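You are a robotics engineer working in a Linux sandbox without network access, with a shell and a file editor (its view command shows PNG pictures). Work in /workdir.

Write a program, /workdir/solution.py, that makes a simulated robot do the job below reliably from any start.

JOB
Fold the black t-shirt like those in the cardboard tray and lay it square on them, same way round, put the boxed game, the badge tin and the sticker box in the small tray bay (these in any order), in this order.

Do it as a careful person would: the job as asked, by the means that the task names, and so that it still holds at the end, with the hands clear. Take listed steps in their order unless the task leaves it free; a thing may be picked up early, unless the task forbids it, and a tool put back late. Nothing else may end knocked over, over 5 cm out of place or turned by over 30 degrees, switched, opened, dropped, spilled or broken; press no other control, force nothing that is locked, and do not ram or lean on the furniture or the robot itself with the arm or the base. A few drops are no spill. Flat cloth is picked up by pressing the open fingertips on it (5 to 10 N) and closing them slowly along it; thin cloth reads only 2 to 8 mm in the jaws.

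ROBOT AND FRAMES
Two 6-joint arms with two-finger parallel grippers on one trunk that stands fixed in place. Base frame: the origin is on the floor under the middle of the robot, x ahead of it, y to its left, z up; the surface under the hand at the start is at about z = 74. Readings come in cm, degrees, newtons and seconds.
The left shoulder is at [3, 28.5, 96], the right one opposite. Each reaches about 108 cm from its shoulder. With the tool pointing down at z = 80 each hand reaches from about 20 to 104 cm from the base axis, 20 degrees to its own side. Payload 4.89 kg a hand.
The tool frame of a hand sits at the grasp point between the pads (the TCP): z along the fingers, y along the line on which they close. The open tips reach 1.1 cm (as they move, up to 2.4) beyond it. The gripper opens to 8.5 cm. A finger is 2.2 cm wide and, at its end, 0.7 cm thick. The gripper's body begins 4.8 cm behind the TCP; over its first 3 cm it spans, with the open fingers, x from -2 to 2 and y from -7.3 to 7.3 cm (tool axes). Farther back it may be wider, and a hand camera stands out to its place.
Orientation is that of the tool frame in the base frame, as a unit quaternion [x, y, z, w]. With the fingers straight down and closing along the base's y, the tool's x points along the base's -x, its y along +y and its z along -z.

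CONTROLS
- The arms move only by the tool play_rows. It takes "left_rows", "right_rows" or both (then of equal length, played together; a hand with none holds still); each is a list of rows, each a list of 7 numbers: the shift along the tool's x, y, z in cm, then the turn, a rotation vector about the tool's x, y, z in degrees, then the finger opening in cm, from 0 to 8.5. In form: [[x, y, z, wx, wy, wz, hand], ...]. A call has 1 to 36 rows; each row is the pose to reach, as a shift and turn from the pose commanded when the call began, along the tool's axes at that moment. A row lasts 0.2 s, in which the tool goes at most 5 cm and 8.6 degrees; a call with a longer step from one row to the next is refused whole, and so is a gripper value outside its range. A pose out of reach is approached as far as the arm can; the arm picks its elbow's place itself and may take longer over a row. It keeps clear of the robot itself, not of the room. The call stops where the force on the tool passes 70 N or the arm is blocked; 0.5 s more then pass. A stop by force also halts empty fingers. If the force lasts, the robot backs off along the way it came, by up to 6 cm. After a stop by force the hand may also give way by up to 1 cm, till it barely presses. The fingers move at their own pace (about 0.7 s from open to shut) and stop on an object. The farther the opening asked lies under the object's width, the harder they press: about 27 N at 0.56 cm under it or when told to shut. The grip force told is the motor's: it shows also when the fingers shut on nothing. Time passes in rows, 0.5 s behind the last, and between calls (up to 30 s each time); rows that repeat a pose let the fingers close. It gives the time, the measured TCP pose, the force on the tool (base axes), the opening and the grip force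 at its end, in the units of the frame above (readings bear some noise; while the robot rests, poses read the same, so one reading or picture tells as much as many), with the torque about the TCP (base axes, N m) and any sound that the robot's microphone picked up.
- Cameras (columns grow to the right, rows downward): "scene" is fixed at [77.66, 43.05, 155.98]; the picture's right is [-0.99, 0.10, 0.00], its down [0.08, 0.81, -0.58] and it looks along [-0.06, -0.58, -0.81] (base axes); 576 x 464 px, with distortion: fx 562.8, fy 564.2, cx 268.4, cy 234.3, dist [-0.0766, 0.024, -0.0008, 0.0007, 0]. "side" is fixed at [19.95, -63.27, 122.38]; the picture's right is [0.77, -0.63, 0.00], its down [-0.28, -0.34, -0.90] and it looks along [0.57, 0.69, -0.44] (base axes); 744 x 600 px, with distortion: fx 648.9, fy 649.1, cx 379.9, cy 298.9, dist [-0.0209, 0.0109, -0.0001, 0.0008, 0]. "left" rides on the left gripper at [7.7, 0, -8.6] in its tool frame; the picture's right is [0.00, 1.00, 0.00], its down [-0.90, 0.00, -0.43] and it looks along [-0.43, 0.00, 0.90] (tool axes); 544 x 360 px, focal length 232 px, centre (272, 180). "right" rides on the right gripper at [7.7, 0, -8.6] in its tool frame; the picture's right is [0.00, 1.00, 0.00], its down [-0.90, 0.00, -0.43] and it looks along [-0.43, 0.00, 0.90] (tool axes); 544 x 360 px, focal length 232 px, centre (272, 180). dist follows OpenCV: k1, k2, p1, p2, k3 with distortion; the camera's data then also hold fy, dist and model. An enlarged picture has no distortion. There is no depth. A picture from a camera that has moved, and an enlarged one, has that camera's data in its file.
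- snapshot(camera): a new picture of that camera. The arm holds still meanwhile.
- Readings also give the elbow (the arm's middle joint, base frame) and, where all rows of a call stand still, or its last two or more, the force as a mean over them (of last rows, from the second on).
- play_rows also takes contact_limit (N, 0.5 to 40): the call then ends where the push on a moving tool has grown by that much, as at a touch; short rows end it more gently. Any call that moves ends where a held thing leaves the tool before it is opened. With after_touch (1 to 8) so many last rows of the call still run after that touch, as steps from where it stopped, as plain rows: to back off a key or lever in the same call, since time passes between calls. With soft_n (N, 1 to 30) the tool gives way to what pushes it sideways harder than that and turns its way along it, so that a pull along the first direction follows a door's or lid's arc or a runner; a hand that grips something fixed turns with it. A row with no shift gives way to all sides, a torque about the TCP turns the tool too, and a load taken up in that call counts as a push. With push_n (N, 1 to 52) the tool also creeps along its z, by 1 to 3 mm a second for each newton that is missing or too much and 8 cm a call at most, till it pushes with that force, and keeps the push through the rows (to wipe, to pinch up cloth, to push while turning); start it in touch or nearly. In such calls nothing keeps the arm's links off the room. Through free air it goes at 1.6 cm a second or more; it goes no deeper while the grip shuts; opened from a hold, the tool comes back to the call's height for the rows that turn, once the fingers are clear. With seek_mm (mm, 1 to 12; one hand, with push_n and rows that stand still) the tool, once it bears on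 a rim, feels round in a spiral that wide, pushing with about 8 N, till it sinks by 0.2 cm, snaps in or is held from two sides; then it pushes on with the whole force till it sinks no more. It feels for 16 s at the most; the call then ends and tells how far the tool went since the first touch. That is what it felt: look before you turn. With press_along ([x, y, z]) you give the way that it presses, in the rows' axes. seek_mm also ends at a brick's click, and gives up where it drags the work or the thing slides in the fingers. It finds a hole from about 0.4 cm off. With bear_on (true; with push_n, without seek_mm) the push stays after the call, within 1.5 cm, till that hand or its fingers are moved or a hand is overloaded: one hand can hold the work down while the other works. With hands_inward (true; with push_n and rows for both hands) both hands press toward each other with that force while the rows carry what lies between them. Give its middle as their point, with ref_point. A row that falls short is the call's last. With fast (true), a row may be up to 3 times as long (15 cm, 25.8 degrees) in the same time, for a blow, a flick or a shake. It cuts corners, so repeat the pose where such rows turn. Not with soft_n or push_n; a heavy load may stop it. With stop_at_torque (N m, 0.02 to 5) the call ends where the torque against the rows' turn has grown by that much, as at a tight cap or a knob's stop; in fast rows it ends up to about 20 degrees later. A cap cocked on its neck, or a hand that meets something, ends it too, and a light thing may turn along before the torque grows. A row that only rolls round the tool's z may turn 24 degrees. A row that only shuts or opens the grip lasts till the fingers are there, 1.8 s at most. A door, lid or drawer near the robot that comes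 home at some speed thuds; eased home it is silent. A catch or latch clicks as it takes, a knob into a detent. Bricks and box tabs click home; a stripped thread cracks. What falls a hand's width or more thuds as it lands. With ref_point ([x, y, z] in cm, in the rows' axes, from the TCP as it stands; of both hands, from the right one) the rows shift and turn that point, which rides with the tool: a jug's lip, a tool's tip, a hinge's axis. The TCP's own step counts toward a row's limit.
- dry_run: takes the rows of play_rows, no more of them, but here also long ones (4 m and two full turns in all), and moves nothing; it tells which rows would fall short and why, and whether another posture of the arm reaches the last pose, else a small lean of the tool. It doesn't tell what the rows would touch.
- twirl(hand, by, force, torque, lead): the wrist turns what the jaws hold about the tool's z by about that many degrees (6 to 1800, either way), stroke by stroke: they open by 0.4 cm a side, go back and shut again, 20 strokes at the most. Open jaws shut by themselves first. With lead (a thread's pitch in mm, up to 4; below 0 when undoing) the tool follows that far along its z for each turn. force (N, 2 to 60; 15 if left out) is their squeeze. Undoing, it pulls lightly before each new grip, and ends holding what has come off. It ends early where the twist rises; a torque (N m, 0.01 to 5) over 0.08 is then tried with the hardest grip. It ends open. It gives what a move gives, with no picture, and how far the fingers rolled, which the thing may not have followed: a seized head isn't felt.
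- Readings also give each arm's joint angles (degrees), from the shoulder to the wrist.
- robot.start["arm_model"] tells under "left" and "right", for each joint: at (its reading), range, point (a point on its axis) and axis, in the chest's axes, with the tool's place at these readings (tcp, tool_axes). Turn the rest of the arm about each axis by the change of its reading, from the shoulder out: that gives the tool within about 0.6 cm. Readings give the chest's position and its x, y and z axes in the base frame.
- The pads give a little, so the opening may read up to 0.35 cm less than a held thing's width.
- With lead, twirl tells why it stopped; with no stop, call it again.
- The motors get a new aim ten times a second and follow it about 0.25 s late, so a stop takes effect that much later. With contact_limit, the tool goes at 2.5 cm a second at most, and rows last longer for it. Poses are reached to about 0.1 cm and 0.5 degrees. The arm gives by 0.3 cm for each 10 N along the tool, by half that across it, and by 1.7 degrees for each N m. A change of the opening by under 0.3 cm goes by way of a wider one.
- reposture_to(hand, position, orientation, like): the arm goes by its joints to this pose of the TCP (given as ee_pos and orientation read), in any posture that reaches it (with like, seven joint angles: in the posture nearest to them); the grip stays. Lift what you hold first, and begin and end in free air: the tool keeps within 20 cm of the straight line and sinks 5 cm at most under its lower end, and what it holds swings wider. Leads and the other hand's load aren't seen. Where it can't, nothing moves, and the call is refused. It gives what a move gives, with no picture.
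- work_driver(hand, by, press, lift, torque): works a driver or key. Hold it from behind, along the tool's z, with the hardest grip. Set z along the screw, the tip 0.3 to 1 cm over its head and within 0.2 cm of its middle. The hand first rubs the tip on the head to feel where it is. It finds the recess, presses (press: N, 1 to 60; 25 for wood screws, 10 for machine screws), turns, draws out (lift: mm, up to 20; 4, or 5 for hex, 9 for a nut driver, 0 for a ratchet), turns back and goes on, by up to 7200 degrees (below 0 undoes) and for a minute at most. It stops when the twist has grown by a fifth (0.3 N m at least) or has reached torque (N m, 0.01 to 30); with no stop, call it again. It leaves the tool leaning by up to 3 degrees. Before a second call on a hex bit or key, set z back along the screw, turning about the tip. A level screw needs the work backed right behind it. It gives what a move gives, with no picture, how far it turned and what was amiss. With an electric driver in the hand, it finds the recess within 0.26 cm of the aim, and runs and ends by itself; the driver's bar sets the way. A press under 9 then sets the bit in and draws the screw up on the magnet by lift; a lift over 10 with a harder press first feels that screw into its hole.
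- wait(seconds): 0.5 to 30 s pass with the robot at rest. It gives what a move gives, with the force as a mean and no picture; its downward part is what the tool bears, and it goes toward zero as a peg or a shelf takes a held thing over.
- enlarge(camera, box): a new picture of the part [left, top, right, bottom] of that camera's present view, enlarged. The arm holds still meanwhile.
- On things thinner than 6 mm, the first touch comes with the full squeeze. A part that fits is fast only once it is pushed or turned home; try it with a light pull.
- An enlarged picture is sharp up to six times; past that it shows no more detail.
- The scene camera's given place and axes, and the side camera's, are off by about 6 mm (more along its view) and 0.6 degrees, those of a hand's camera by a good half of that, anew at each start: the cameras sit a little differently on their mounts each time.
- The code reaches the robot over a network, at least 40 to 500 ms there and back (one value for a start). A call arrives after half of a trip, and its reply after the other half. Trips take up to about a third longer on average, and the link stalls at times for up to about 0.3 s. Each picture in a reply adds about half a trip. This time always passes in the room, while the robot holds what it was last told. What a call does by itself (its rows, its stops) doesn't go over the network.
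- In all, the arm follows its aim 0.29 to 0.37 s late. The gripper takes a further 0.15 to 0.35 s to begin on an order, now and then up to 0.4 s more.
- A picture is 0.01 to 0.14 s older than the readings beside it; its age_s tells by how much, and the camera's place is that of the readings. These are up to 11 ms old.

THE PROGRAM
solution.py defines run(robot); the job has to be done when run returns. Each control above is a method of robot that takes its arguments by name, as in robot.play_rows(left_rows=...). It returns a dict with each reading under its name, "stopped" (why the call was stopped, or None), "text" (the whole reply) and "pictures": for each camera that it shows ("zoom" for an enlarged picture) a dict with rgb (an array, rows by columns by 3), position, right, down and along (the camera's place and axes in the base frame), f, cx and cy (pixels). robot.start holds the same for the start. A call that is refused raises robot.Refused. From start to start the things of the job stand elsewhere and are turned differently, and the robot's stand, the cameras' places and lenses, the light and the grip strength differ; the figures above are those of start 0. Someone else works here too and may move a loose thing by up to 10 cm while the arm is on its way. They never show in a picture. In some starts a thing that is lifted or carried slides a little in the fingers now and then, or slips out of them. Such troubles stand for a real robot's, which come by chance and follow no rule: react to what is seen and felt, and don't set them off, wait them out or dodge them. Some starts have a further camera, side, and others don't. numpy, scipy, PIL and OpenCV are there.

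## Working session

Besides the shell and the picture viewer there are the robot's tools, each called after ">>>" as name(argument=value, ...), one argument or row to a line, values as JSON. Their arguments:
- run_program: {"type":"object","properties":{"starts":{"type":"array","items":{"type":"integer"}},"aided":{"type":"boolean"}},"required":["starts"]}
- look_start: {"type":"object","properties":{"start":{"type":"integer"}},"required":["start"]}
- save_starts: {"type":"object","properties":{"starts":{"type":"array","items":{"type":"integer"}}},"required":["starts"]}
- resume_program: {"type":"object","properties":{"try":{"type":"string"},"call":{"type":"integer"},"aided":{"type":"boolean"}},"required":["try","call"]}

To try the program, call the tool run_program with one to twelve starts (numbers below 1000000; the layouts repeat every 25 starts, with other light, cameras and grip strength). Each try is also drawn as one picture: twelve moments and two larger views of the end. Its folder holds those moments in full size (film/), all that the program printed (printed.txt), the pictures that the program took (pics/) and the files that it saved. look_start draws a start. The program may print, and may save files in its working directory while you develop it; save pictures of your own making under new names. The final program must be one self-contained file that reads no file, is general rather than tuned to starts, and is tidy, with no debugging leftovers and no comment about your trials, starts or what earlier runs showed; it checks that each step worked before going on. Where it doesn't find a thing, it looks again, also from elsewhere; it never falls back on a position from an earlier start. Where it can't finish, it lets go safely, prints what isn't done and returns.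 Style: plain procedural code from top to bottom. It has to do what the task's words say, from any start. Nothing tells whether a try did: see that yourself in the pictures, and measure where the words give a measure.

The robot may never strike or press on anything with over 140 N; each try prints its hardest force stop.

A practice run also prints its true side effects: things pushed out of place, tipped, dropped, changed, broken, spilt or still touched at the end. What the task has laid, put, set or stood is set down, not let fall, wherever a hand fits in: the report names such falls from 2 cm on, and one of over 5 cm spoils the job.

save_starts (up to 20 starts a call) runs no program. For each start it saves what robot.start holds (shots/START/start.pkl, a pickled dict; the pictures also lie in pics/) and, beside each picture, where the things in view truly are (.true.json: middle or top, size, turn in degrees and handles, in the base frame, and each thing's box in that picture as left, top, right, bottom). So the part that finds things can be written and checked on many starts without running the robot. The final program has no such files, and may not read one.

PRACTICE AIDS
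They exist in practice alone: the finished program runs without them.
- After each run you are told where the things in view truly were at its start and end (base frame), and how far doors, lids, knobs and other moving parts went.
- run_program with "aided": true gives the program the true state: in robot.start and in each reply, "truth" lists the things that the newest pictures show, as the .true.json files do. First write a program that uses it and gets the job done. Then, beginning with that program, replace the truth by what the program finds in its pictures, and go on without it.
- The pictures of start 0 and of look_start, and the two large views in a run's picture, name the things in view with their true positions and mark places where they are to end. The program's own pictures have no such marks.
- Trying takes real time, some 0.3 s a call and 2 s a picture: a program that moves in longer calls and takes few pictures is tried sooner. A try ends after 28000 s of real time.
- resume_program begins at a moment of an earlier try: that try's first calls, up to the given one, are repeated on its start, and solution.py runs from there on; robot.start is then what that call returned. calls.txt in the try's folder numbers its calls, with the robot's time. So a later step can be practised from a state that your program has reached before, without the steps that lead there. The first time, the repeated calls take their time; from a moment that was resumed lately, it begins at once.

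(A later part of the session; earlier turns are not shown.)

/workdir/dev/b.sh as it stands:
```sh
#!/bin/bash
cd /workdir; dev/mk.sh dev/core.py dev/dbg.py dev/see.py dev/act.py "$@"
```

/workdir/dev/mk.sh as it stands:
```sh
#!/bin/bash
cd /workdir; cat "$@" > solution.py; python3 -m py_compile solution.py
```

```bash
cd /workdir && sed -n 1,380p dev/act.py
```

```text
# ---------------------------------------------------------------- looking round

def on_mat(along, across):
    """The place so far beyond the mat's near edge and to the left of its middle line."""
    low, high = state["mat"]
    return np.array([low[0] + along, (low[1] + high[1]) / 2 + across])


def parked(hand):
    return tip_pose(at(on_mat(22, 66 if hand == "left" else -2), 36), tool(0), 8.5)


def look_with(robot, hand, target, height, slant):
    go_to(robot, {other: camera_pose(target, height, slant) if other == hand else parked(other) for other in HANDS})
    return view(robot, hand)


def find_mat(robot):
    pictures = [dict(robot.start["pictures"]["right"], white=state["white"]["right"])]
    for shift in (5, -15, 25):
        go_to(robot, {"right": camera_pose(state["base"]["right"][:2] + (42, shift), 72, 7)})
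        pictures.append(view(robot, "right"))
        mats = [mat_in(picture)[0] for picture in pictures]
        if mats[-1] is not None:
            cells = GRID[largest_patch(np.any([mat for mat in mats if mat is not None], axis=0))]
            state["mat"] = np.percentile(cells, [0.4, 99.6], axis=0)
            log('mat', state["mat"])  #DBG
            if np.ptp(state["mat"], axis=0).min() > 50:
                return
    raise Trouble("the mat was not found")


def look_at_tray(robot):
    target = state["tray"][:2] if "tray" in state else on_mat(24, 41)
    for shift in ((-2, 0), (-2, 12), (-9, -8), (5, 5)):
        picture = look_with(robot, "left", target + shift, 62, 6)
        tray = find_tray(picture)
        if tray is not None:
            state["tray"] = tray
            return picture
    raise Trouble("the tray was not found")


def look_at_stack(robot):
    for hand, along in (("right", -6), ("left", -6), ("left", -2)):
        target = placed((along, 0), state["tray"])
        if hand == "right":
            target[1] = min(target[1], state["base"]["right"][1] + 54)
        stack = find_stack(look_with(robot, hand, target, 43, 6), state["tray"])
        if stack is not None:
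            return stack
        look_at_tray(robot)
    raise Trouble("the folded shirts were not found")


def look_at_shirt(robot):
    for across in (0, 12, -12):
        picture = look_with(robot, "right", on_mat(23, across), 72, 8)
        shirt = shirt_in(picture)
        dbg_shirt()  #DBG
        if shirt is not None:
            return picture, shirt
    raise Trouble("the t-shirt was not found")


def look_again(robot, shirt):
    """A new look at a shirt that should lie as it did."""
    seen = look_at_shirt(robot)[1]
    if np.linalg.norm(GRID[seen].mean(axis=0) - GRID[shirt].mean(axis=0)) > 2.5:
        raise Trouble("it has shifted")
    return seen


# ---------------------------------------------------------------- handling cloth

def survey_mat(picture, shirt):
    """Maps the distance to anything that stands on the mat, and the room for the shirt, which ends at the rims too."""
    low, high = state["mat"]
    free = shrunk(grown(mat_in(picture)[0] | grown(shirt, 1.5), 1.0), 1.0)
    tall = grown(shrunk(plan_view(picture, 0.4)[1] > 0.4, 0.25), 4.5)
    inside = ((GRID > low + 1) & (GRID < high - 1)).all(axis=2) \
        & ~rectangle(state["tray"], TRAY_LENGTH + 2, TRAY_WIDTH + 2)
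    state["gap"] = -depth_map(tall | grown(shrunk(inside & ~free, 0.75), 0.75) | (GRID[..., 0] > high[0] + 1))
    state["room"] = np.minimum(state["gap"], depth_map(inside) + 4)


def has_room(middle, across, opening):
    """Whether jaws that close along that line have their fingers clear of the tray, their knuckles of taller things."""
    sides = np.outer((1, -1), across)
    off_tray = np.abs(seen_from(middle + sides * opening / 2, state["tray"])) - (TRAY_LENGTH / 2, TRAY_WIDTH / 2)
    return off_tray.max(axis=1).min() > 2.6 and sample(state["gap"], middle + 6.5 * sides).min() > 1.5


def inset(middle, inward, opening):
    """How much farther in the jaws have to be set to have room."""
    log('inset', next((extra for extra in np.arange(0, 4, 0.25) if has_room(middle + extra * inward, inward, opening)), 4.0))  #DBG
    return next((extra for extra in np.arange(0, 4, 0.25) if has_room(middle + extra * inward, inward, opening)), 4.0)


def pinching_tool(hand, spot, yaw, wanted=0):
    """The tool at this yaw, with the lean nearest to the wanted one that lets the arm work at the spot."""
    def cost(lean):
        low, high = (arm_at(hand, *tip_pose(at(spot, height), gripping_tool(yaw, lean), 4)[:2])[0] for height in (0, 6))
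        return abs(lean - wanted) + 100 * (max(0, 18.5 - low) + max(0, high - 79.5))

    return gripping_tool(yaw, min(range(-33, 34, 3), key=cost))


def splay(half):
    """The lean that keeps the wrists clear of each other when each hand is this far from their middle."""
    return 3 if half > 6.6 else 6


def pinch(robot, shirt, grips, opening, hover=9.0, level=0.0):
    """Pinches up cloth. Each grip is (spot, orientation, sweep): the hand goes by the sweep to the spot as it shuts."""
    def over(height):
        return {hand: tip_pose(at(spot - sweep, height), turn, opening) for hand, (spot, turn, sweep) in grips.items()}

    go_to(robot, over(level + hover))
    if any(has_moved(wide_view(robot, hand), shirt) for hand in grips):
        return False
    move(robot, {hand: [goal] for hand, goal in over(1.0).items()}, 0.5, contact_limit=10)
    if not all(arrived(hand, goal, level + 1.2) for hand, goal in over(1.0).items()):
        log('TROUBLE not down')  #DBG
        move(robot, {hand: [goal] for hand, goal in over(level + hover).items()})
        return False
    closing = [(0.8, 0.02), (0.6, 0.22), (0.4, 0.43), (0, 0.65), (0, 0.98), (0, 1.0)]
    move(robot, {hand: [here(hand)] * 4 + [here(hand, (*(np.multiply(sweep, swept) + 0.015 * row), 0), opening * part)
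                                           for row, (part, swept) in enumerate(closing, 1)]
                 for hand, (_, _, sweep) in grips.items()}, push_n=6)
    weak = [hand for hand in grips if state["now"][hand + "_finger_force"] < 14]
    if weak:
        move(robot, {hand: [here(hand, (0.03, 0, 0), max(0.32, width_of(hand) - 0.1)),
                            here(hand, (0.06, 0, 0), max(0.32, width_of(hand) - 0.1)),
                            here(hand, (0.03, 0, 0.1), 0), here(hand, (0, 0, 0.2), 0)] for hand in weak})
    if all(holds(hand) for hand in grips):
        return True
    let_go(robot, {hand: (0, 0) for hand in grips}, opening)
    return False


def put_cloth_down(robot):
    """Lowers cloth that is still held on to the mat, and lets go of it."""
    holding = [hand for hand in HANDS if holds(hand)]
    go_to(robot, {hand: parked(hand) for hand in HANDS if hand not in holding})
    if not holding:
        return
    middle = np.mean([tips_of(hand) for hand in holding], axis=0)
    if middle[2] > TABLE + 5:
        stops = [at(on_mat(14, 6), middle[2] - TABLE), at(on_mat(32, 6), 4)]
        move(robot, {hand: [here(hand, stop - middle) for stop in stops] for hand in holding}, 3.0)
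    let_go(robot, {hand: (0, 0) for hand in holding}, 4.0)


# ---------------------------------------------------------------- laying the shirt flat

def crowding(first, second, wanted):
    """The square of what a line lacks of the room wanted round it."""
    return max(0.0, wanted - sample(state["room"], np.linspace(first, second, 25)).min()) ** 2


def corner_pairs(shirt, neck):
    """Pairs of corners to lift the shirt by, the left one first: its sleeves, then any two that lie far apart."""
    edge = outline(shirt)
    hull = cv2.convexHull(edge.astype(np.float32))[:, 0].astype(float)
    candidates = sorted(itertools.combinations(hull, 2), key=lambda pair: -np.linalg.norm(pair[1] - pair[0]))
    if neck is not None:
        upper = edge[seen_from(edge, neck)[:, 0] > -20]
        across = seen_from(upper, neck)[:, 1]
        candidates.insert(0, upper[[across.argmin(), across.argmax()]])
    pairs = []
    for pair in candidates:
        pair = np.array(sorted(pair, key=lambda corner: -corner @ towards(105)))
        if np.linalg.norm(pair[0] - pair[1]) > 19 and all(np.linalg.norm(pair - other) > 9 for other in pairs):
            pairs.append(pair)
    return pairs


def grips_on(robot, pairs):
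    """Grips just inside the first pair of corners that both hands can reach together, or None."""
    for left, right in pairs:
        angle, inward = wrap(heading(left - right) - 105) + 105, 1.5 * unit(right - left)
        grips = {}
        for hand, spot, best in (("left", left + inward, angle - 180), ("right", right - inward, angle)):
            yaws = np.clip(best + np.arange(-80, 81, 20), *((-120, -50) if hand == "left" else (20, 140)))
            yaws = [yaw for yaw in yaws if has_room(spot, towards(yaw + 90), 4.0)]
            if yaws:
                yaw = min(yaws, key=lambda yaw: lean_of(pinching_tool(hand, spot, yaw)) + 0.2 * abs(yaw - best))
                grips[hand] = (spot, pinching_tool(hand, spot, yaw, 12 * (hand == "left" and angle > 150)), (0, 0))
        routes = {hand: [tip_pose(at(spot, height), turn, 4.0) for height in (18, 1)]
                  for hand, (spot, turn, _) in grips.items()}
        if len(grips) == 2 and within_reach(robot, routes):
            return grips
    return None


def bring_to_middle(robot, shirt, level=0.0):
    """Lifts the shirt with one hand and lays it down loosely in the middle of the mat; tells whether it got hold."""
    depth = depth_map(shirt)
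    inner = GRID[depth >= min(3.0, depth.max())]
    spot = inner[np.linalg.norm(inner - on_mat(24, 0), axis=1).argmin()]
    go_to(robot, {"left": parked("left")})
    if not pinch(robot, shirt, {"right": (spot, pinching_tool("right", spot, 0), (0, 0))}, 5.0, level=level):
        return False
    carry(robot, {"right": [tip_pose(at(spot, 46), reaching_tool("right", at(spot, 46), 0), 0)] * 3})
    put_cloth_down(robot)
    return True


def spread_out(robot, shirt, grips):
    """Lifts the shirt by two corners, draws them apart and lays it down sideways; tells whether it got hold."""
    line = min((np.array([on_mat(0, 0)[0] * 0.4 + 42.6 - back, on_mat(0, 19 - aside)[1]])
                for back in range(3) for aside in range(7)),
               key=lambda p: crowding(p - (12, 1), p + (17, -1), 7) - 0.3 * p.sum() + max(0, -27 - p[1]) ** 2)
    span = grips["left"][0] - grips["right"][0]
    swing = (np.linalg.norm(span) * towards(max(100, heading(span) % 360)) - span) / 2
    log('spread', grips["left"][0], grips["right"][0], line, heading(span), lean_of(grips["left"][1]), lean_of(grips["right"][1]))  #DBG
    if not pinch(robot, shirt, grips, 4.0, hover=14):
        return False

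    def hold(along, across, height, *angles):
        return tip_pose(at(line + (along, across), height), tool(*angles), 0)

    carry(robot, {"left": [here("left", (*swing, 15)), hold(-14, 0, 40, -35, 35, -80)],
                  "right": [here("right", (*-swing, 15)), hold(14, 0, 40, 150, 25, 0)]}, 4.6)
    move(robot, {"left": [here("left", (-8, 0, 0))], "right": [hold(23, 0, 40, 150, 42, 0)]}, 0.5, contact_limit=2.5)
    if not all(holds(hand) for hand in HANDS):
        raise Trouble("it slipped out of the fingers")
    half = min(np.linalg.norm(tips_of("left") - tips_of("right")) / 2 - 0.5, 22)
    lean = np.interp(half, [15, 20], [18, 35])
    carry(robot, {"left": [hold(-half, 0, 29, -35, 35, -80), hold(-half, -20, 11, -35, 55, -90),
                           hold(2 - half, -31, 1.5, -10, 55, -90)],
                  "right": [hold(half, 0, 29, 150, 42, 0), hold(half, -20, 11, 140, lean + 3, 0),
                            hold(half - 2, -31, 1.5, 135, lean, -20)]})
    let_go(robot, {hand: (0, 0) for hand in HANDS}, 2.5)
    return True


def place_for_shirt():
    """The collar's place, headed towards the hem, that keeps the flat shirt clear of things and within reach."""
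    def cost(pose):
        stretch = np.linalg.norm(placed((41, 7), pose) - state["base"]["left"][:2])
        return (sum(crowding(*placed(line, pose), wanted) for *line, wanted in lines)
                + 0.1 * max(0, stretch - 90) ** 2 + 0.02 * max(0, 26 - pose[0]) ** 3
                + 0.02 * np.sum((pose - np.append(on_mat(2, 1), 0)) ** 2))

    lines = [((SHIRT_LENGTH, -SHIRT_HALF), (SHIRT_LENGTH, SHIRT_HALF), 7), ((8, -19), (8, 21), 6),
             ((SHIRT_LENGTH + 6, -8), (SHIRT_LENGTH + 6, 8), 4), ((17, -19), (17, 20), 6)]
    return min((np.append(on_mat(along, across), angle)
                for along in range(-2, 7) for across in range(-8, 7) for angle in (-3, 0, 3, 6, 9)), key=cost)


def hem_spots(shirt, hem, face_up, depth):
    """Where each hand takes the hem: clear of the side seam, beside which a finger would wedge between the layers."""
    body = np.append(placed((8, 0), hem), hem[2] + 90)
    spots = []
    for side in (1, -1) if face_up else (-1, 1):
        across = side * (edge_at(shirt, hem, 2.0, side) - 2.4)
        spot = placed((8 - edge_at(shirt, body, across, 1) + depth, across), hem)
        spots.append(spot + inset(spot, towards(hem[2]), 4.0) * towards(hem[2]))
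    return dict(zip(HANDS, spots))


def lay_by_hem(robot, shirt, spots, face_up):
    """Lifts the shirt by its hem and draws it out flat, the collar towards the robot; tells whether it got hold."""
    axis = place_for_shirt()
    span = spots["left"] - spots["right"]
    swing = wrap(90 + axis[2] - heading(span))
    yaw = axis[2] + (90 if swing > 30 else -90)
    log('lay', spots["left"], spots["right"], np.linalg.norm(span), axis, swing)  #DBG
    grips = {hand: (spots[hand], pinching_tool(hand, spots[hand], yaw - swing), (0, 0)) for hand in HANDS}
    if not pinch(robot, shirt, grips, 4.0, hover=10):
        return False
    half = np.linalg.norm(span) / 2 + 0.25
    midway = np.array([42.0, axis[1] + 6 + 0.3 * axis[2], axis[2]])
    first = np.append((midway[:2] + spots["left"] + spots["right"]) / 3 + (0, 2), axis[2] - swing / 2)
    leans = {"left": [(10, -70), (25, -110), (15, -70)], "right": [(15, 200), (42, 205), (20, 200)]}

    def hold(hand, pose, along, height, stage=None):
        point = at(placed((along, SIDES[hand] * half), pose), height)
        if stage is not None:
            return tip_pose(point, tool(yaw, *leans[hand][stage]), 0)
        least = 9 if hand == "left" and not along else 0
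        return tip_pose(point, reaching_tool(hand, point + (0, 0, 2), yaw + pose[2] - axis[2], least), 0)

    carry(robot, {hand: [hold(hand, first, 0, 16), hold(hand, midway, 0, 32, 0)] + [hold(hand, axis, 0, 48, 1)] * 4
                  for hand in HANDS}, 4.6)
    if half < SHIRT_HALF - 2.9:
        half = SHIRT_HALF - 2.2
        move(robot, {hand: [hold(hand, axis, 0, 48, 1)] for hand in HANDS}, 0.3, contact_limit=1.8)
        half = np.linalg.norm(tips_of("left") - tips_of("right")) / 2
    carry(robot, {hand: [hold(hand, axis, 0, 40, 1), hold(hand, axis, 20, 21, 2), hold(hand, axis, 38, 5),
                         hold(hand, axis, 42.8, 0.9)] for hand in HANDS})
    let_go(robot, {hand: (2.0 if face_up else 1.0) * towards(axis[2]) for hand in HANDS}, 3.0)
    return True


def flat_shape(shirt, hem, slack):
    """For a shirt that lies flat: the middle of its collar, headed towards the hem, and its length."""
    neck, miss = fit_edge(depth_map(shirt), SHOULDER_EDGE, np.append(placed((SHIRT_LENGTH, 0), hem), hem[2]))
    axis, length = np.append(neck[:2], heading(hem[:2] - neck[:2])), np.linalg.norm(hem[:2] - neck[:2])
    narrowest = min(edge_at(shirt, axis, along, side) for along in range(8, 40, 3) for side in (1, -1))
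    log('flat', axis, length, miss, narrowest, area_of(shirt), wrap(neck[2] - hem[2]))  #DBG
    flat = miss < 0.5 + 0.25 * slack and abs(length - SHIRT_LENGTH) < 1.8 + slack and -8 < axis[2] < 17 \
        and narrowest > 13.5 - slack and abs(wrap(neck[2] - hem[2])) < 7 + 3 * slack
    return (axis, length) if flat else None


def lay_flat(robot):
    """Works on the shirt till it lies flat on its front, the collar towards the robot."""
    hem_side, lays, misses = None, 0, 0
    for _ in range(14):
        picture, shirt = look_at_shirt(robot)
        survey_mat(picture, shirt)
        hem = None if hem_side is None else find_hem(shirt, hem_side)
        face_up = hem is not None and lies_face_up(picture, shirt, hem)
        laid = hem is not None and hem_side == AHEAD and not face_up
        shape = laid and flat_shape(shirt, hem, min(2, lays - 1))
        if shape:
            return shirt, *shape
        if misses < 3 and (hem is not None and hem_side == LEFT or laid and lays % 2):
            done = lay_by_hem(robot, shirt, hem_spots(shirt, hem, face_up, 0.3 + 0.7 * misses), face_up)
            hem_side, lays = (AHEAD, lays + 1) if done else (hem_side, lays)
        else:
            neck = find_neck(shirt)
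            if neck is None and hem_side == AHEAD:
                neck = np.array([GRID[shirt][:, 0].min(), GRID[shirt][:, 1].mean(), 180])
            pairs = corner_pairs(shirt, neck)
            if neck is None and hem_side == LEFT:
                pairs = [pair for pair in pairs if abs(wrap(heading(pair[0] - pair[1]), 180)) > 25]
            grips = grips_on(robot, pairs[misses // 2:][:8])
            done = spread_out(robot, shirt, grips) if grips else bring_to_middle(robot, shirt)
            if done:
                hem_side = LEFT if grips else None
        misses = 0 if done else misses + 1
    raise Trouble("it would not lie flat")


# ---------------------------------------------------------------- folding

FOLD_LINE, FOLDED_LENGTH = 8.6, 22.7


def fold_over(robot, shirt, axis, side, along, end=None):
    """Turns the shirt's edge at this place over the fold line on its side, or to the given end; gives the new mask."""
    inward = -side * left_of(towards(axis[2]))
    turn = tilted(2, heading(inward)) * gripping_tool(axis[2], np.interp(axis[0] + along, [30, 42], [-22, 0]))
    for depth, opening, sweep in ((1.9, 3.5, 1.6), (2.0, 4.5, 0), (3.0, 5.0, 0)):
        begin = np.array([along, min(edge_at(shirt, axis, along + shift, side) for shift in (-0.8, 0.8)) - depth])
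        begin[1] -= inset(placed(begin * (1, side), axis) - sweep * inward, inward, opening)
        log('fold', side, begin, end)  #DBG
        if pinch(robot, shirt, {"right": (placed(begin * (1, side), axis), turn, sweep * inward)}, opening):
            break
        shirt = look_again(robot, shirt)
    else:
        raise Trouble("its side could not be picked up")
    way = np.array(end or (along - 1.2, 2 * FOLD_LINE - begin[1])) - begin
    rise = 0.35 * np.linalg.norm(way)
    arc = ((0.15, 0.7 * rise + 0.5), (0.5, rise + 0.8), (0.85, 0.7 * rise + 1), (1, 1.2))
    carry(robot, {"right": [tip_pose(at(placed((begin + part * way) * (1, side), axis), height), turn, 0)
                            for part, height in arc]}, 2.5)
    let_go(robot, {"right": 1.5 * inward}, 2.5)
    return look_at_shirt(robot)[1]


def fold_sides(robot, shirt, axis, length):
    """Folds both sides on to the back: by the sleeve, then wherever cloth still stands out."""
    places = np.arange(4.0, length - 1.5)
    corner = (length - 2.5, 2 * FOLD_LINE - SHIRT_HALF + 3.2)
    for side in (-1, 1):
        shirt = fold_over(robot, shirt, axis, side, 11.5)
        for goes_left in (3, 2, 1, 0):
            edges = np.array([edge_at(shirt, axis, place, side) for place in places])
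            log('edges', edges[::4])  #DBG
            if edges.max() < FOLD_LINE + 2.3 or not goes_left:
                break
            along = places[edges.argmax()]
            corner_out = along > 30 and edges.max() > edges[edges.argmax() - 12] + 2.3
```

```bash
cd /workdir && sed -n 380,720p dev/act.py
```

```text
            corner_out = along > 30 and edges.max() > edges[edges.argmax() - 12] + 2.3
            shirt = fold_over(robot, shirt, axis, side, along, corner if corner_out else None)
        if edges.max() > FOLD_LINE + 4.2 or edges[:-3].min() < FOLD_LINE - 3.5:
            raise Trouble("a side would not stay folded")
    return shirt


def pinch_far_end(robot, shirt, pose, depth, opening, sweep=0.0, tilt=0.0):
    """Pinches up both corners of the shirt's far end; gives the spots held, as seen from the pose, or None."""
    def end_at(across):
        return edge_at(shirt, pose + (0, 0, 90), across, -1)

    left, right = (edge_at(shirt, pose, end_at(4 * side) - 3.5, side) for side in (1, -1))
    middle, half = (left - right) / 2, max(5.6, (left + right) / 2 - 1.9)
    spots, grips = {}, {}
    for hand, side in SIDES.items():
        across, end = middle + side * half, end_at(middle + side * (half - 1))
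        corner = placed((end - depth, across), pose)
        yaw = pose[2] - side * (90 if lean_of(pinching_tool(hand, corner, pose[2] - 90 * side)) < 7 else 62)
        turn = pinching_tool(hand, corner, yaw, splay(half))
        inward = towards(yaw - 90 * side)
        end -= inset(corner - sweep * inward, inward, opening)
        spots[hand] = np.array([end - depth - lean_of(turn) / 30, across])
        grips[hand] = (placed(spots[hand], pose), tilted(tilt, pose[2] + 180) * turn, sweep * inward)
        log('far end', hand, end, left, right, spots[hand], lean_of(turn))  #DBG
    return spots if pinch(robot, shirt, grips, opening, hover=7) else None


def fold_in_half(robot, shirt, axis):
    """Takes the hem over to the shoulders."""
    for depth, opening in ((1.0, 4.5), (2.0, 5.0), (2.8, 5.4)):
        spots = pinch_far_end(robot, shirt, axis, depth, opening)
        if spots:
            break
        shirt = look_again(robot, shirt)
    else:
        raise Trouble("the hem could not be picked up")
    shift = np.mean([side * edge_at(shirt, axis, along, side) for along in (6, 9, 12) for side in (1, -1)]) \
        - np.mean([spot[1] for spot in spots.values()])
    cramped = float(np.interp(axis[0], [24, 36], [1.0, 0.2]))
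    routes = {hand: [] for hand in HANDS}
    for hand, lean, lean_to in zip(HANDS, (30, 32), (200, 170)):
        way = np.array([2 * FOLDED_LENGTH + 3.4 - 2 * spots[hand][0], shift])
        last = tool(axis[2] - 90 * SIDES[hand], cramped * lean, axis[2] + lean_to)
        change = (last * turn_of(hand).inv()).as_rotvec()
        for part, height in ((0.12, 6.5), (0.33, 12), (0.55, 14), (0.82, 9), (1.0, 2.0)):
            point = at(placed(spots[hand] + part * way, axis), height)
            routes[hand].append(tip_pose(point, Rot.from_rotvec(part * change) * turn_of(hand), 0))
    carry(robot, routes, 3.0)
    let_go(robot, {hand: -2.5 * towards(axis[2]) for hand in HANDS}, 3.0)


def lay_on_stack(robot, angle, stack):
    """Lifts the folded shirt by its fold and lays it on the others collar first, which turns its front up."""
    for depth, opening, sweep in ((3.0, 5.2, 2.4), (3.0, 5.8, 1.6), (2.0, 6.0, 0)):
        shirt = look_at_shirt(robot)[1]
        pose, length, width = box_of(shirt, np.append(GRID[shirt].mean(axis=0), angle))
        log('packet', pose, length, width, area_of(shirt))  #DBG
        if not (19 < length < 27 and 14.5 < width < 23):
            raise Trouble("the fold did not come out square")
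        spots = pinch_far_end(robot, shirt, pose, depth, opening, sweep, 8)
        if spots:
            break
    else:
        raise Trouble("the folded shirt could not be picked up")
    hang = (length + spots["left"][0] + spots["right"][0]) / 2
    half = (spots["left"][1] - spots["right"][1]) / 2

    def route(where, flip, steps):
        routes = {hand: [] for hand in HANDS}
        for hand, (ahead, height, lean) in itertools.product(HANDS, steps):
            point = at(placed(spots[hand] * (flip, 1) + (ahead, 0), where), height)
            yaw = where[2] - 90 * SIDES[hand]
            turn = tilted(lean, where[2]) * tilted(splay(half), yaw) * reaching_tool(hand, point, yaw)
            routes[hand].append(tip_pose(point, turn, 0))
        return routes

    lift = route(pose, 1, [(0, 6, 0), (-2, hang + 9, 0)])
    over = route(stack, -1, [(hang + 2, hang + 9, 0)] * 4)
    carry(robot, {hand: lift[hand] + over[hand] for hand in HANDS})
    dbg_drop(robot, 'packet', HANDS)  #DBG
    dbg_drop(robot, 'packet1', HANDS[:1])  #DBG
    carry(robot, route(stack, -1, [(hang + 2, STACK_HEIGHT + hang + 1, 0), (hang - 1, STACK_HEIGHT + hang - 4, 0),
                                   (11, STACK_HEIGHT + 11, 4), (4, STACK_HEIGHT + 5, 8),
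                                   (-0.6, STACK_HEIGHT + 1.3, 8)]), 2.5)
    let_go(robot, {hand: -1.5 * towards(stack[2]) for hand in HANDS}, 3.5)


def take_off_tray(robot, stack):
    """Takes the shirt back to the mat if it lies on the tray."""
    for _ in range(3):
        shirt = shirt_in(look_with(robot, "right", on_mat(23, 0), 72, 8))
        if shirt is not None and area_of(shirt) > 180:
            return
        pile = stack_in(look_with(robot, "left", stack[:2], 43, 6), state["tray"], STACK_HEIGHT)
        loose = pile & ~rectangle(stack, STACK_LENGTH + 2, TRAY_WIDTH)
        if shirt is None:
            shirt = loose if area_of(loose) > 40 else rectangle(stack, 10, 10)
        bring_to_middle(robot, shirt, STACK_HEIGHT + 3)


def fold_shirt(robot):
    """Folds the shirt and lays it on the others; begins again if it slips or does not come out neat."""
    for goes_left in (2, 1, 0):
        stack = None
        try:
            shirt, axis, length = lay_flat(robot)
            fold_in_half(robot, fold_sides(robot, shirt, axis, length), axis)
            stack = look_at_stack(robot)
            lay_on_stack(robot, axis[2], stack)
            if lies_square(look_with(robot, "left", stack[:2], 43, 6), state["tray"], stack):
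                if goes_left == 2 and FORCE('unsquare'): raise Trouble('forced')  #DBG
                return
            raise Trouble("it did not come to lie square on the others")
        except Trouble as trouble:
            log('TROUBLE', trouble)  #DBG
            put_cloth_down(robot)
            if state["now"]["t"] > CAP: raise  #DBG
            if not goes_left:
                raise
            print("Beginning the t-shirt again:", trouble)
        if stack is not None:
            take_off_tray(robot, stack)


# ---------------------------------------------------------------- filling the small bay

def look_at_things(robot):
    """Finds the small things; gives for each its pose and its size as it stands or lies."""
    things = {}
    for along, across in ((26, 0), (26, 18), (26, -18), (20, 8), (32, -8)):
        target = placed((along, across), state["tray"])
        picture = look_with(robot, "left" if target[1] > 0 else "right", target, 44, 20)
        for name in SIZES:
            found = name not in things and find_thing(name, picture, placed((24, 0), state["tray"]), 40)
            if found:
                things[name] = found
        if len(things) == len(SIZES):
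            break
    return things


def look_down_on(robot, target):
    """A picture from straight above the target, in which nothing near it is hidden."""
    hand = "left" if target[1] > 0 else "right"
    yaw = outward(hand, target) + (-125 if hand == "left" else 125)
    turn = tool(yaw, -10.6, yaw)
    goal = (at(target, 35) - turn.apply(CAMERA_ON_TOOL), turn, 8.5)
    go_to(robot, {other: goal if other == hand else parked(other) for other in HANDS})
    return view(robot, hand)


def in_bay(name, pose, size):
    corners = seen_from(footprint(name, pose, size), state["tray"]) - (BAY_MIDDLE, 0)
    return bool((np.abs(corners) < (BAY_LENGTH / 2 + 0.6, BAY_WIDTH / 2 + 0.6)).all())


def room_round(name, things, picture):
    """Maps of the distance from a place near this thing to any other thing, and to those that may be tall."""
    maps = np.nan_to_num(plan_view(picture, 2.5))
    eye, height = picture["position"][:2], picture["position"][2] - TABLE

    def at_level(mask, level):
        return sample(mask.astype(np.float32), eye + (GRID - eye) * (height - level) / (height - 2.5)) > 0.5

    edges = np.sqrt(np.sum(np.square(np.gradient(maps, CELL, axis=(1, 2))), axis=(0, 1))) > 0.22
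    edges &= shrunk(maps[2] != 0, 0.75) & at_level((np.abs(GRID - state["mat"][1]) > 1.3).all(axis=2), 0)
    for place, extent in things.values():
        for level in np.linspace(0, extent[2], 4):
            edges &= ~at_level(rectangle(place, extent[0] + 1.6, extent[1] + 1.6), level)
    _, labels, stats, _ = cv2.connectedComponentsWithStats(edges.astype(np.uint8))
    edges &= stats[labels, 2:4].max(axis=2) * CELL > 3.5
    tall = edges & ~rectangle(state["tray"], TRAY_LENGTH + 4, TRAY_WIDTH + 4)
    tall = sample(tall.astype(np.float32), eye + (GRID - eye) * (height - 2.5) / (height - 8)) > 0.5
    for other, (place, extent) in things.items():
        if other != name:
            edges |= rectangle(place, *extent[:2])
            tall |= rectangle(place, *extent[:2]) & (extent[2] > 4)
    i, j = ((eye - MAP_FROM) / CELL).astype(int)  #DBG
    dbg_save('room', np.dstack([edges, tall, np.clip(maps[2] + 1.5, 0, 2) / 2])[i - 60:i + 60, j - 60:j + 60] * 255.0)  #DBG
    return -depth_map(edges), -depth_map(tall)


def strain(hand, waypoint):
    """A cost that rises steeply as a waypoint nears the ends of the arm's reach and of its wrist's travel."""
    stretch, roll = arm_at(hand, *waypoint[:2])
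    return 3 * max(0, stretch - 79) ** 2 + 0.005 * abs(roll) + max(0, abs(roll) - 155) ** 2


def slots_for(size, placed_things):
    """The three best places in the bay for a thing of this size, each with a cost: near an end, with a gap all round."""
    spans = [seen_from(corners, state["tray"])[:, 1] for corners in placed_things]

    def cost(across):
        gap = min([BAY_WIDTH / 2 - abs(across)] + [max(span.min() - across, across - span.max()) for span in spans]) \
            - max(size[:2]) / 2
        return 50 * max(0, 1.0 - gap) ** 2 + 2 * abs(gap - 2.0) - 0.5 * abs(across)

    return [(cost(across), placed((BAY_MIDDLE, across), state["tray"]))
            for across in sorted(np.arange(-9, 9.1, 0.5), key=cost)[:3]]


def plan_transfer(name, things, rooms, failed):
    """The best way to take a thing to a free part of the bay: (hand, yaw, lean, width, slot, yaw there)."""
    pose, size = things[name]
    taken = [footprint(other, *thing) for other, thing in things.items() if other != name and in_bay(other, *thing)]
    slots = slots_for(size, taken)
    if name == "badge tin":
        ways = [(yaw, size[0]) for yaw in range(0, 360, 20)]
    else:
        ways = [(pose[2] + 90 * k, size[1 - k % 2]) for k in range(4) if size[1 - k % 2] < 6]
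    plans = []
    for hand, (yaw, width), lean in itertools.product(HANDS, ways, (0, 10, -10, 20, -20, -32)):
        grip = np.append(pose[:2], yaw)
        fingers = placed([(x, y * (width / 2 + 1.7)) for x in (-1, 1) for y in (-1, 1)], grip)
        body = placed([(x, y) for x in (-1.5, 1.5) for y in (-7, -4.5, 4.5, 7)] + [(-9, -2), (-9, 2)], grip)
        cost = np.sum(np.maximum(0, 1.5 - sample(rooms[0], fingers)) ** 2) * (size[2] < 6) \
            + np.sum(np.maximum(0, 2.0 - sample(rooms[1], fingers)) ** 2) \
            + np.sum(np.maximum(0, 2.5 - sample(rooms[1], body)) ** 2) * (0.5 if size[2] < 6 else 0.0) \
            + 0.1 * abs(lean) + 0.5 * width + 9 * sum(abs(wrap(yaw - bad, 180)) < 30 for bad in failed) \
            + strain(hand, tip_pose(at(pose, size[2] + 5), gripping_tool(yaw, lean), width))
        for (slot_cost, slot), there in itertools.product(slots, state["tray"][2] + np.array([90, -90])):
            camera = slot - CAMERA_ON_TOOL[0] * towards(there)
            under_camera = sum(np.linalg.norm(camera - corners.mean(axis=0)) < 5 for corners in taken)
            plans.append((cost + slot_cost + 3 * under_camera + 0.02 * np.linalg.norm(slot - pose[:2])
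                          + strain(hand, tip_pose(at(slot, 12), gripping_tool(there, lean), width)),
                          (hand, yaw, lean, width, slot, there)))
    log('plan', name, min(plans, key=lambda plan: plan[0])[0], *min(plans, key=lambda plan: plan[0])[1])  #DBG
    return min(plans, key=lambda plan: plan[0])[1]


def load_on(robot, hand):
    return -note(robot.wait(seconds=1.0))[hand + "_ft_force"][2]


def lower(robot, hand):
    """Lowers what the hand holds till it stands; gives the height of the fingertips."""
    move(robot, {hand: [here(hand, (0, 0, min(0, TABLE + 0.6 - tips_of(hand)[2])))]}, 0.3, contact_limit=2.5)
    return tips_of(hand)[2] - TABLE


def release(robot, hand):
    let_go(robot, {hand: (0, 0)}, min(8.5, width_of(hand) + 1.8))


def pick_up(robot, name, pose, size, hand, yaw, lean, width):
    """Grips a thing and raises it a little; tells whether the hand holds it, and it alone."""
    hover = tip_pose(at(pose, max(10, size[2] + 4)), gripping_tool(yaw, lean), 8.5)
    go_to(robot, {other: hover if other == hand else parked(other) for other in HANDS})
    found = find_thing(name, wide_view(robot, hand), pose[:2], 14)
    if not found or np.linalg.norm(found[0][:2] - pose[:2]) > 2.0:
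        return False
    spot, height, opening = found[0][:2], max(1.0, size[2] - 2.8), min(8.5, width + 2.2)
    turn = gripping_tool(yaw + wrap(found[0][2] - pose[2], 180) * (name != "badge tin"), lean)
    move(robot, {hand: [tip_pose(at(spot, height) - turn.apply([0, 0, 9.5 - height]), turn, opening)] * 2}, 3.0)
    if move(robot, {hand: [(*tip_pose(at(spot, height), turn, width)[:2], opening)]}, 0.5, contact_limit=4):
        move(robot, {hand: [here(hand, (0, 0, 0.8))]})
    if tips_of(hand)[2] < TABLE + height + TRAY_HEIGHT:
        empty = load_on(robot, hand)
        move(robot, {hand: [here(hand, opening=width + 0.6), here(hand, opening=0), here(hand, opening=0)]})
        if abs(width_of(hand) - width) < 0.7:
            move(robot, {hand: [here(hand, (0, 0, 1.5))]}, 1.0)
            load = load_on(robot, hand) - empty
            log('load', name, load, empty)  #DBG
            if load < 2.4 and holds(hand):
                return True
            lower(robot, hand)
    let_go(robot, {hand: (0, 0)}, opening)
    return False


def put_in_bay(robot, name, things, failed):
    """One go at taking a thing to the bay; it gives up early if the thing is not where it was seen."""
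    picture = look_down_on(robot, things[name][0][:2])
    found = find_thing(name, picture, things[name][0][:2], 4)
    if not found:
        return
    pose, size = things[name] = found
    rooms = room_round(name, things, picture)
    hand, yaw, lean, width, slot, there = plan_transfer(name, things, rooms, failed)
    failed.append(yaw)
    if not pick_up(robot, name, pose, size, hand, yaw, lean, width):
        return
    height = tips_of(hand)[2] - TABLE
    clearance = sample(rooms[1], np.linspace(pose[:2], slot, 30))
    lift = 3.0 if clearance.min() > min(6.5, clearance[0] - 0.3, clearance[-1] - 0.3) else 8.3
    raised = here(hand, (0, 0, lift))
    over, near = ((*tip_pose(at(slot, height + up), gripping_tool(there, lean), width)[:2], 0) for up in (lift, 2.5))
    try:
        dbg_item_drop(robot, name, hand, raised, over)  #DBG
        carry(robot, {hand: [raised, raised, over, over, near]}, 2.5)
        if lower(robot, hand) > size[2] + BAY_FLOOR:
            carry(robot, {hand: [over, raised]}, 2.5)
            lower(robot, hand)
    except Trouble:
        if holds(hand):
            lower(robot, hand)
    release(robot, hand)


def fill_bay(robot):
    """Puts the small things in the bay one by one; gives the names of those that are not there in the end."""
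    tried = {name: [] for name in SIZES}
    goes = {name: 0 for name in SIZES}
    while True:
        things = look_at_things(robot)
        missing = [name for name in SIZES if name not in things or not in_bay(name, *things[name])]
        waiting = [name for name in missing if name in things and goes[name] < 6]
        if not waiting:
            return missing
        name = min(waiting, key=lambda name: goes[name] // 2)
        goes[name] += 1
        put_in_bay(robot, name, things, tried[name])


# ---------------------------------------------------------------- the job

def stand_clear(robot):
    """Sets down whatever is still held, and raises the open hands."""
    for hand in HANDS:
        if holds(hand):
            lower(robot, hand)
            release(robot, hand)
    go_to(robot, {hand: here(hand, (0, 0, max(0, TABLE + 25 - tips_of(hand)[2])), 8.5) for hand in HANDS})


def run(robot):
    set_up(robot)
    undone = ["the t-shirt folded and laid on the others"] + [f"the {name} put in the small bay" for name in SIZES]
    try:
        find_mat(robot)
        look_at_tray(robot)
        fold_shirt(robot)
        undone.pop(0)
        look_at_tray(robot)
        undone = [f"the {name} put in the small bay" for name in fill_bay(robot)]
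    except (Trouble, robot.Refused) as trouble:
        print("Stopped:", trouble)
    stand_clear(robot)
    if undone:
        print("Not done:", "; ".join(undone))
```

```bash
cd /workdir && dev/b.sh && python -c "import solution" && cp dev/core.py dev/core_023.py && cp dev/see.py dev/see_023.py && cp dev/act.py dev/act_023.py
```

```text
(no output)
```

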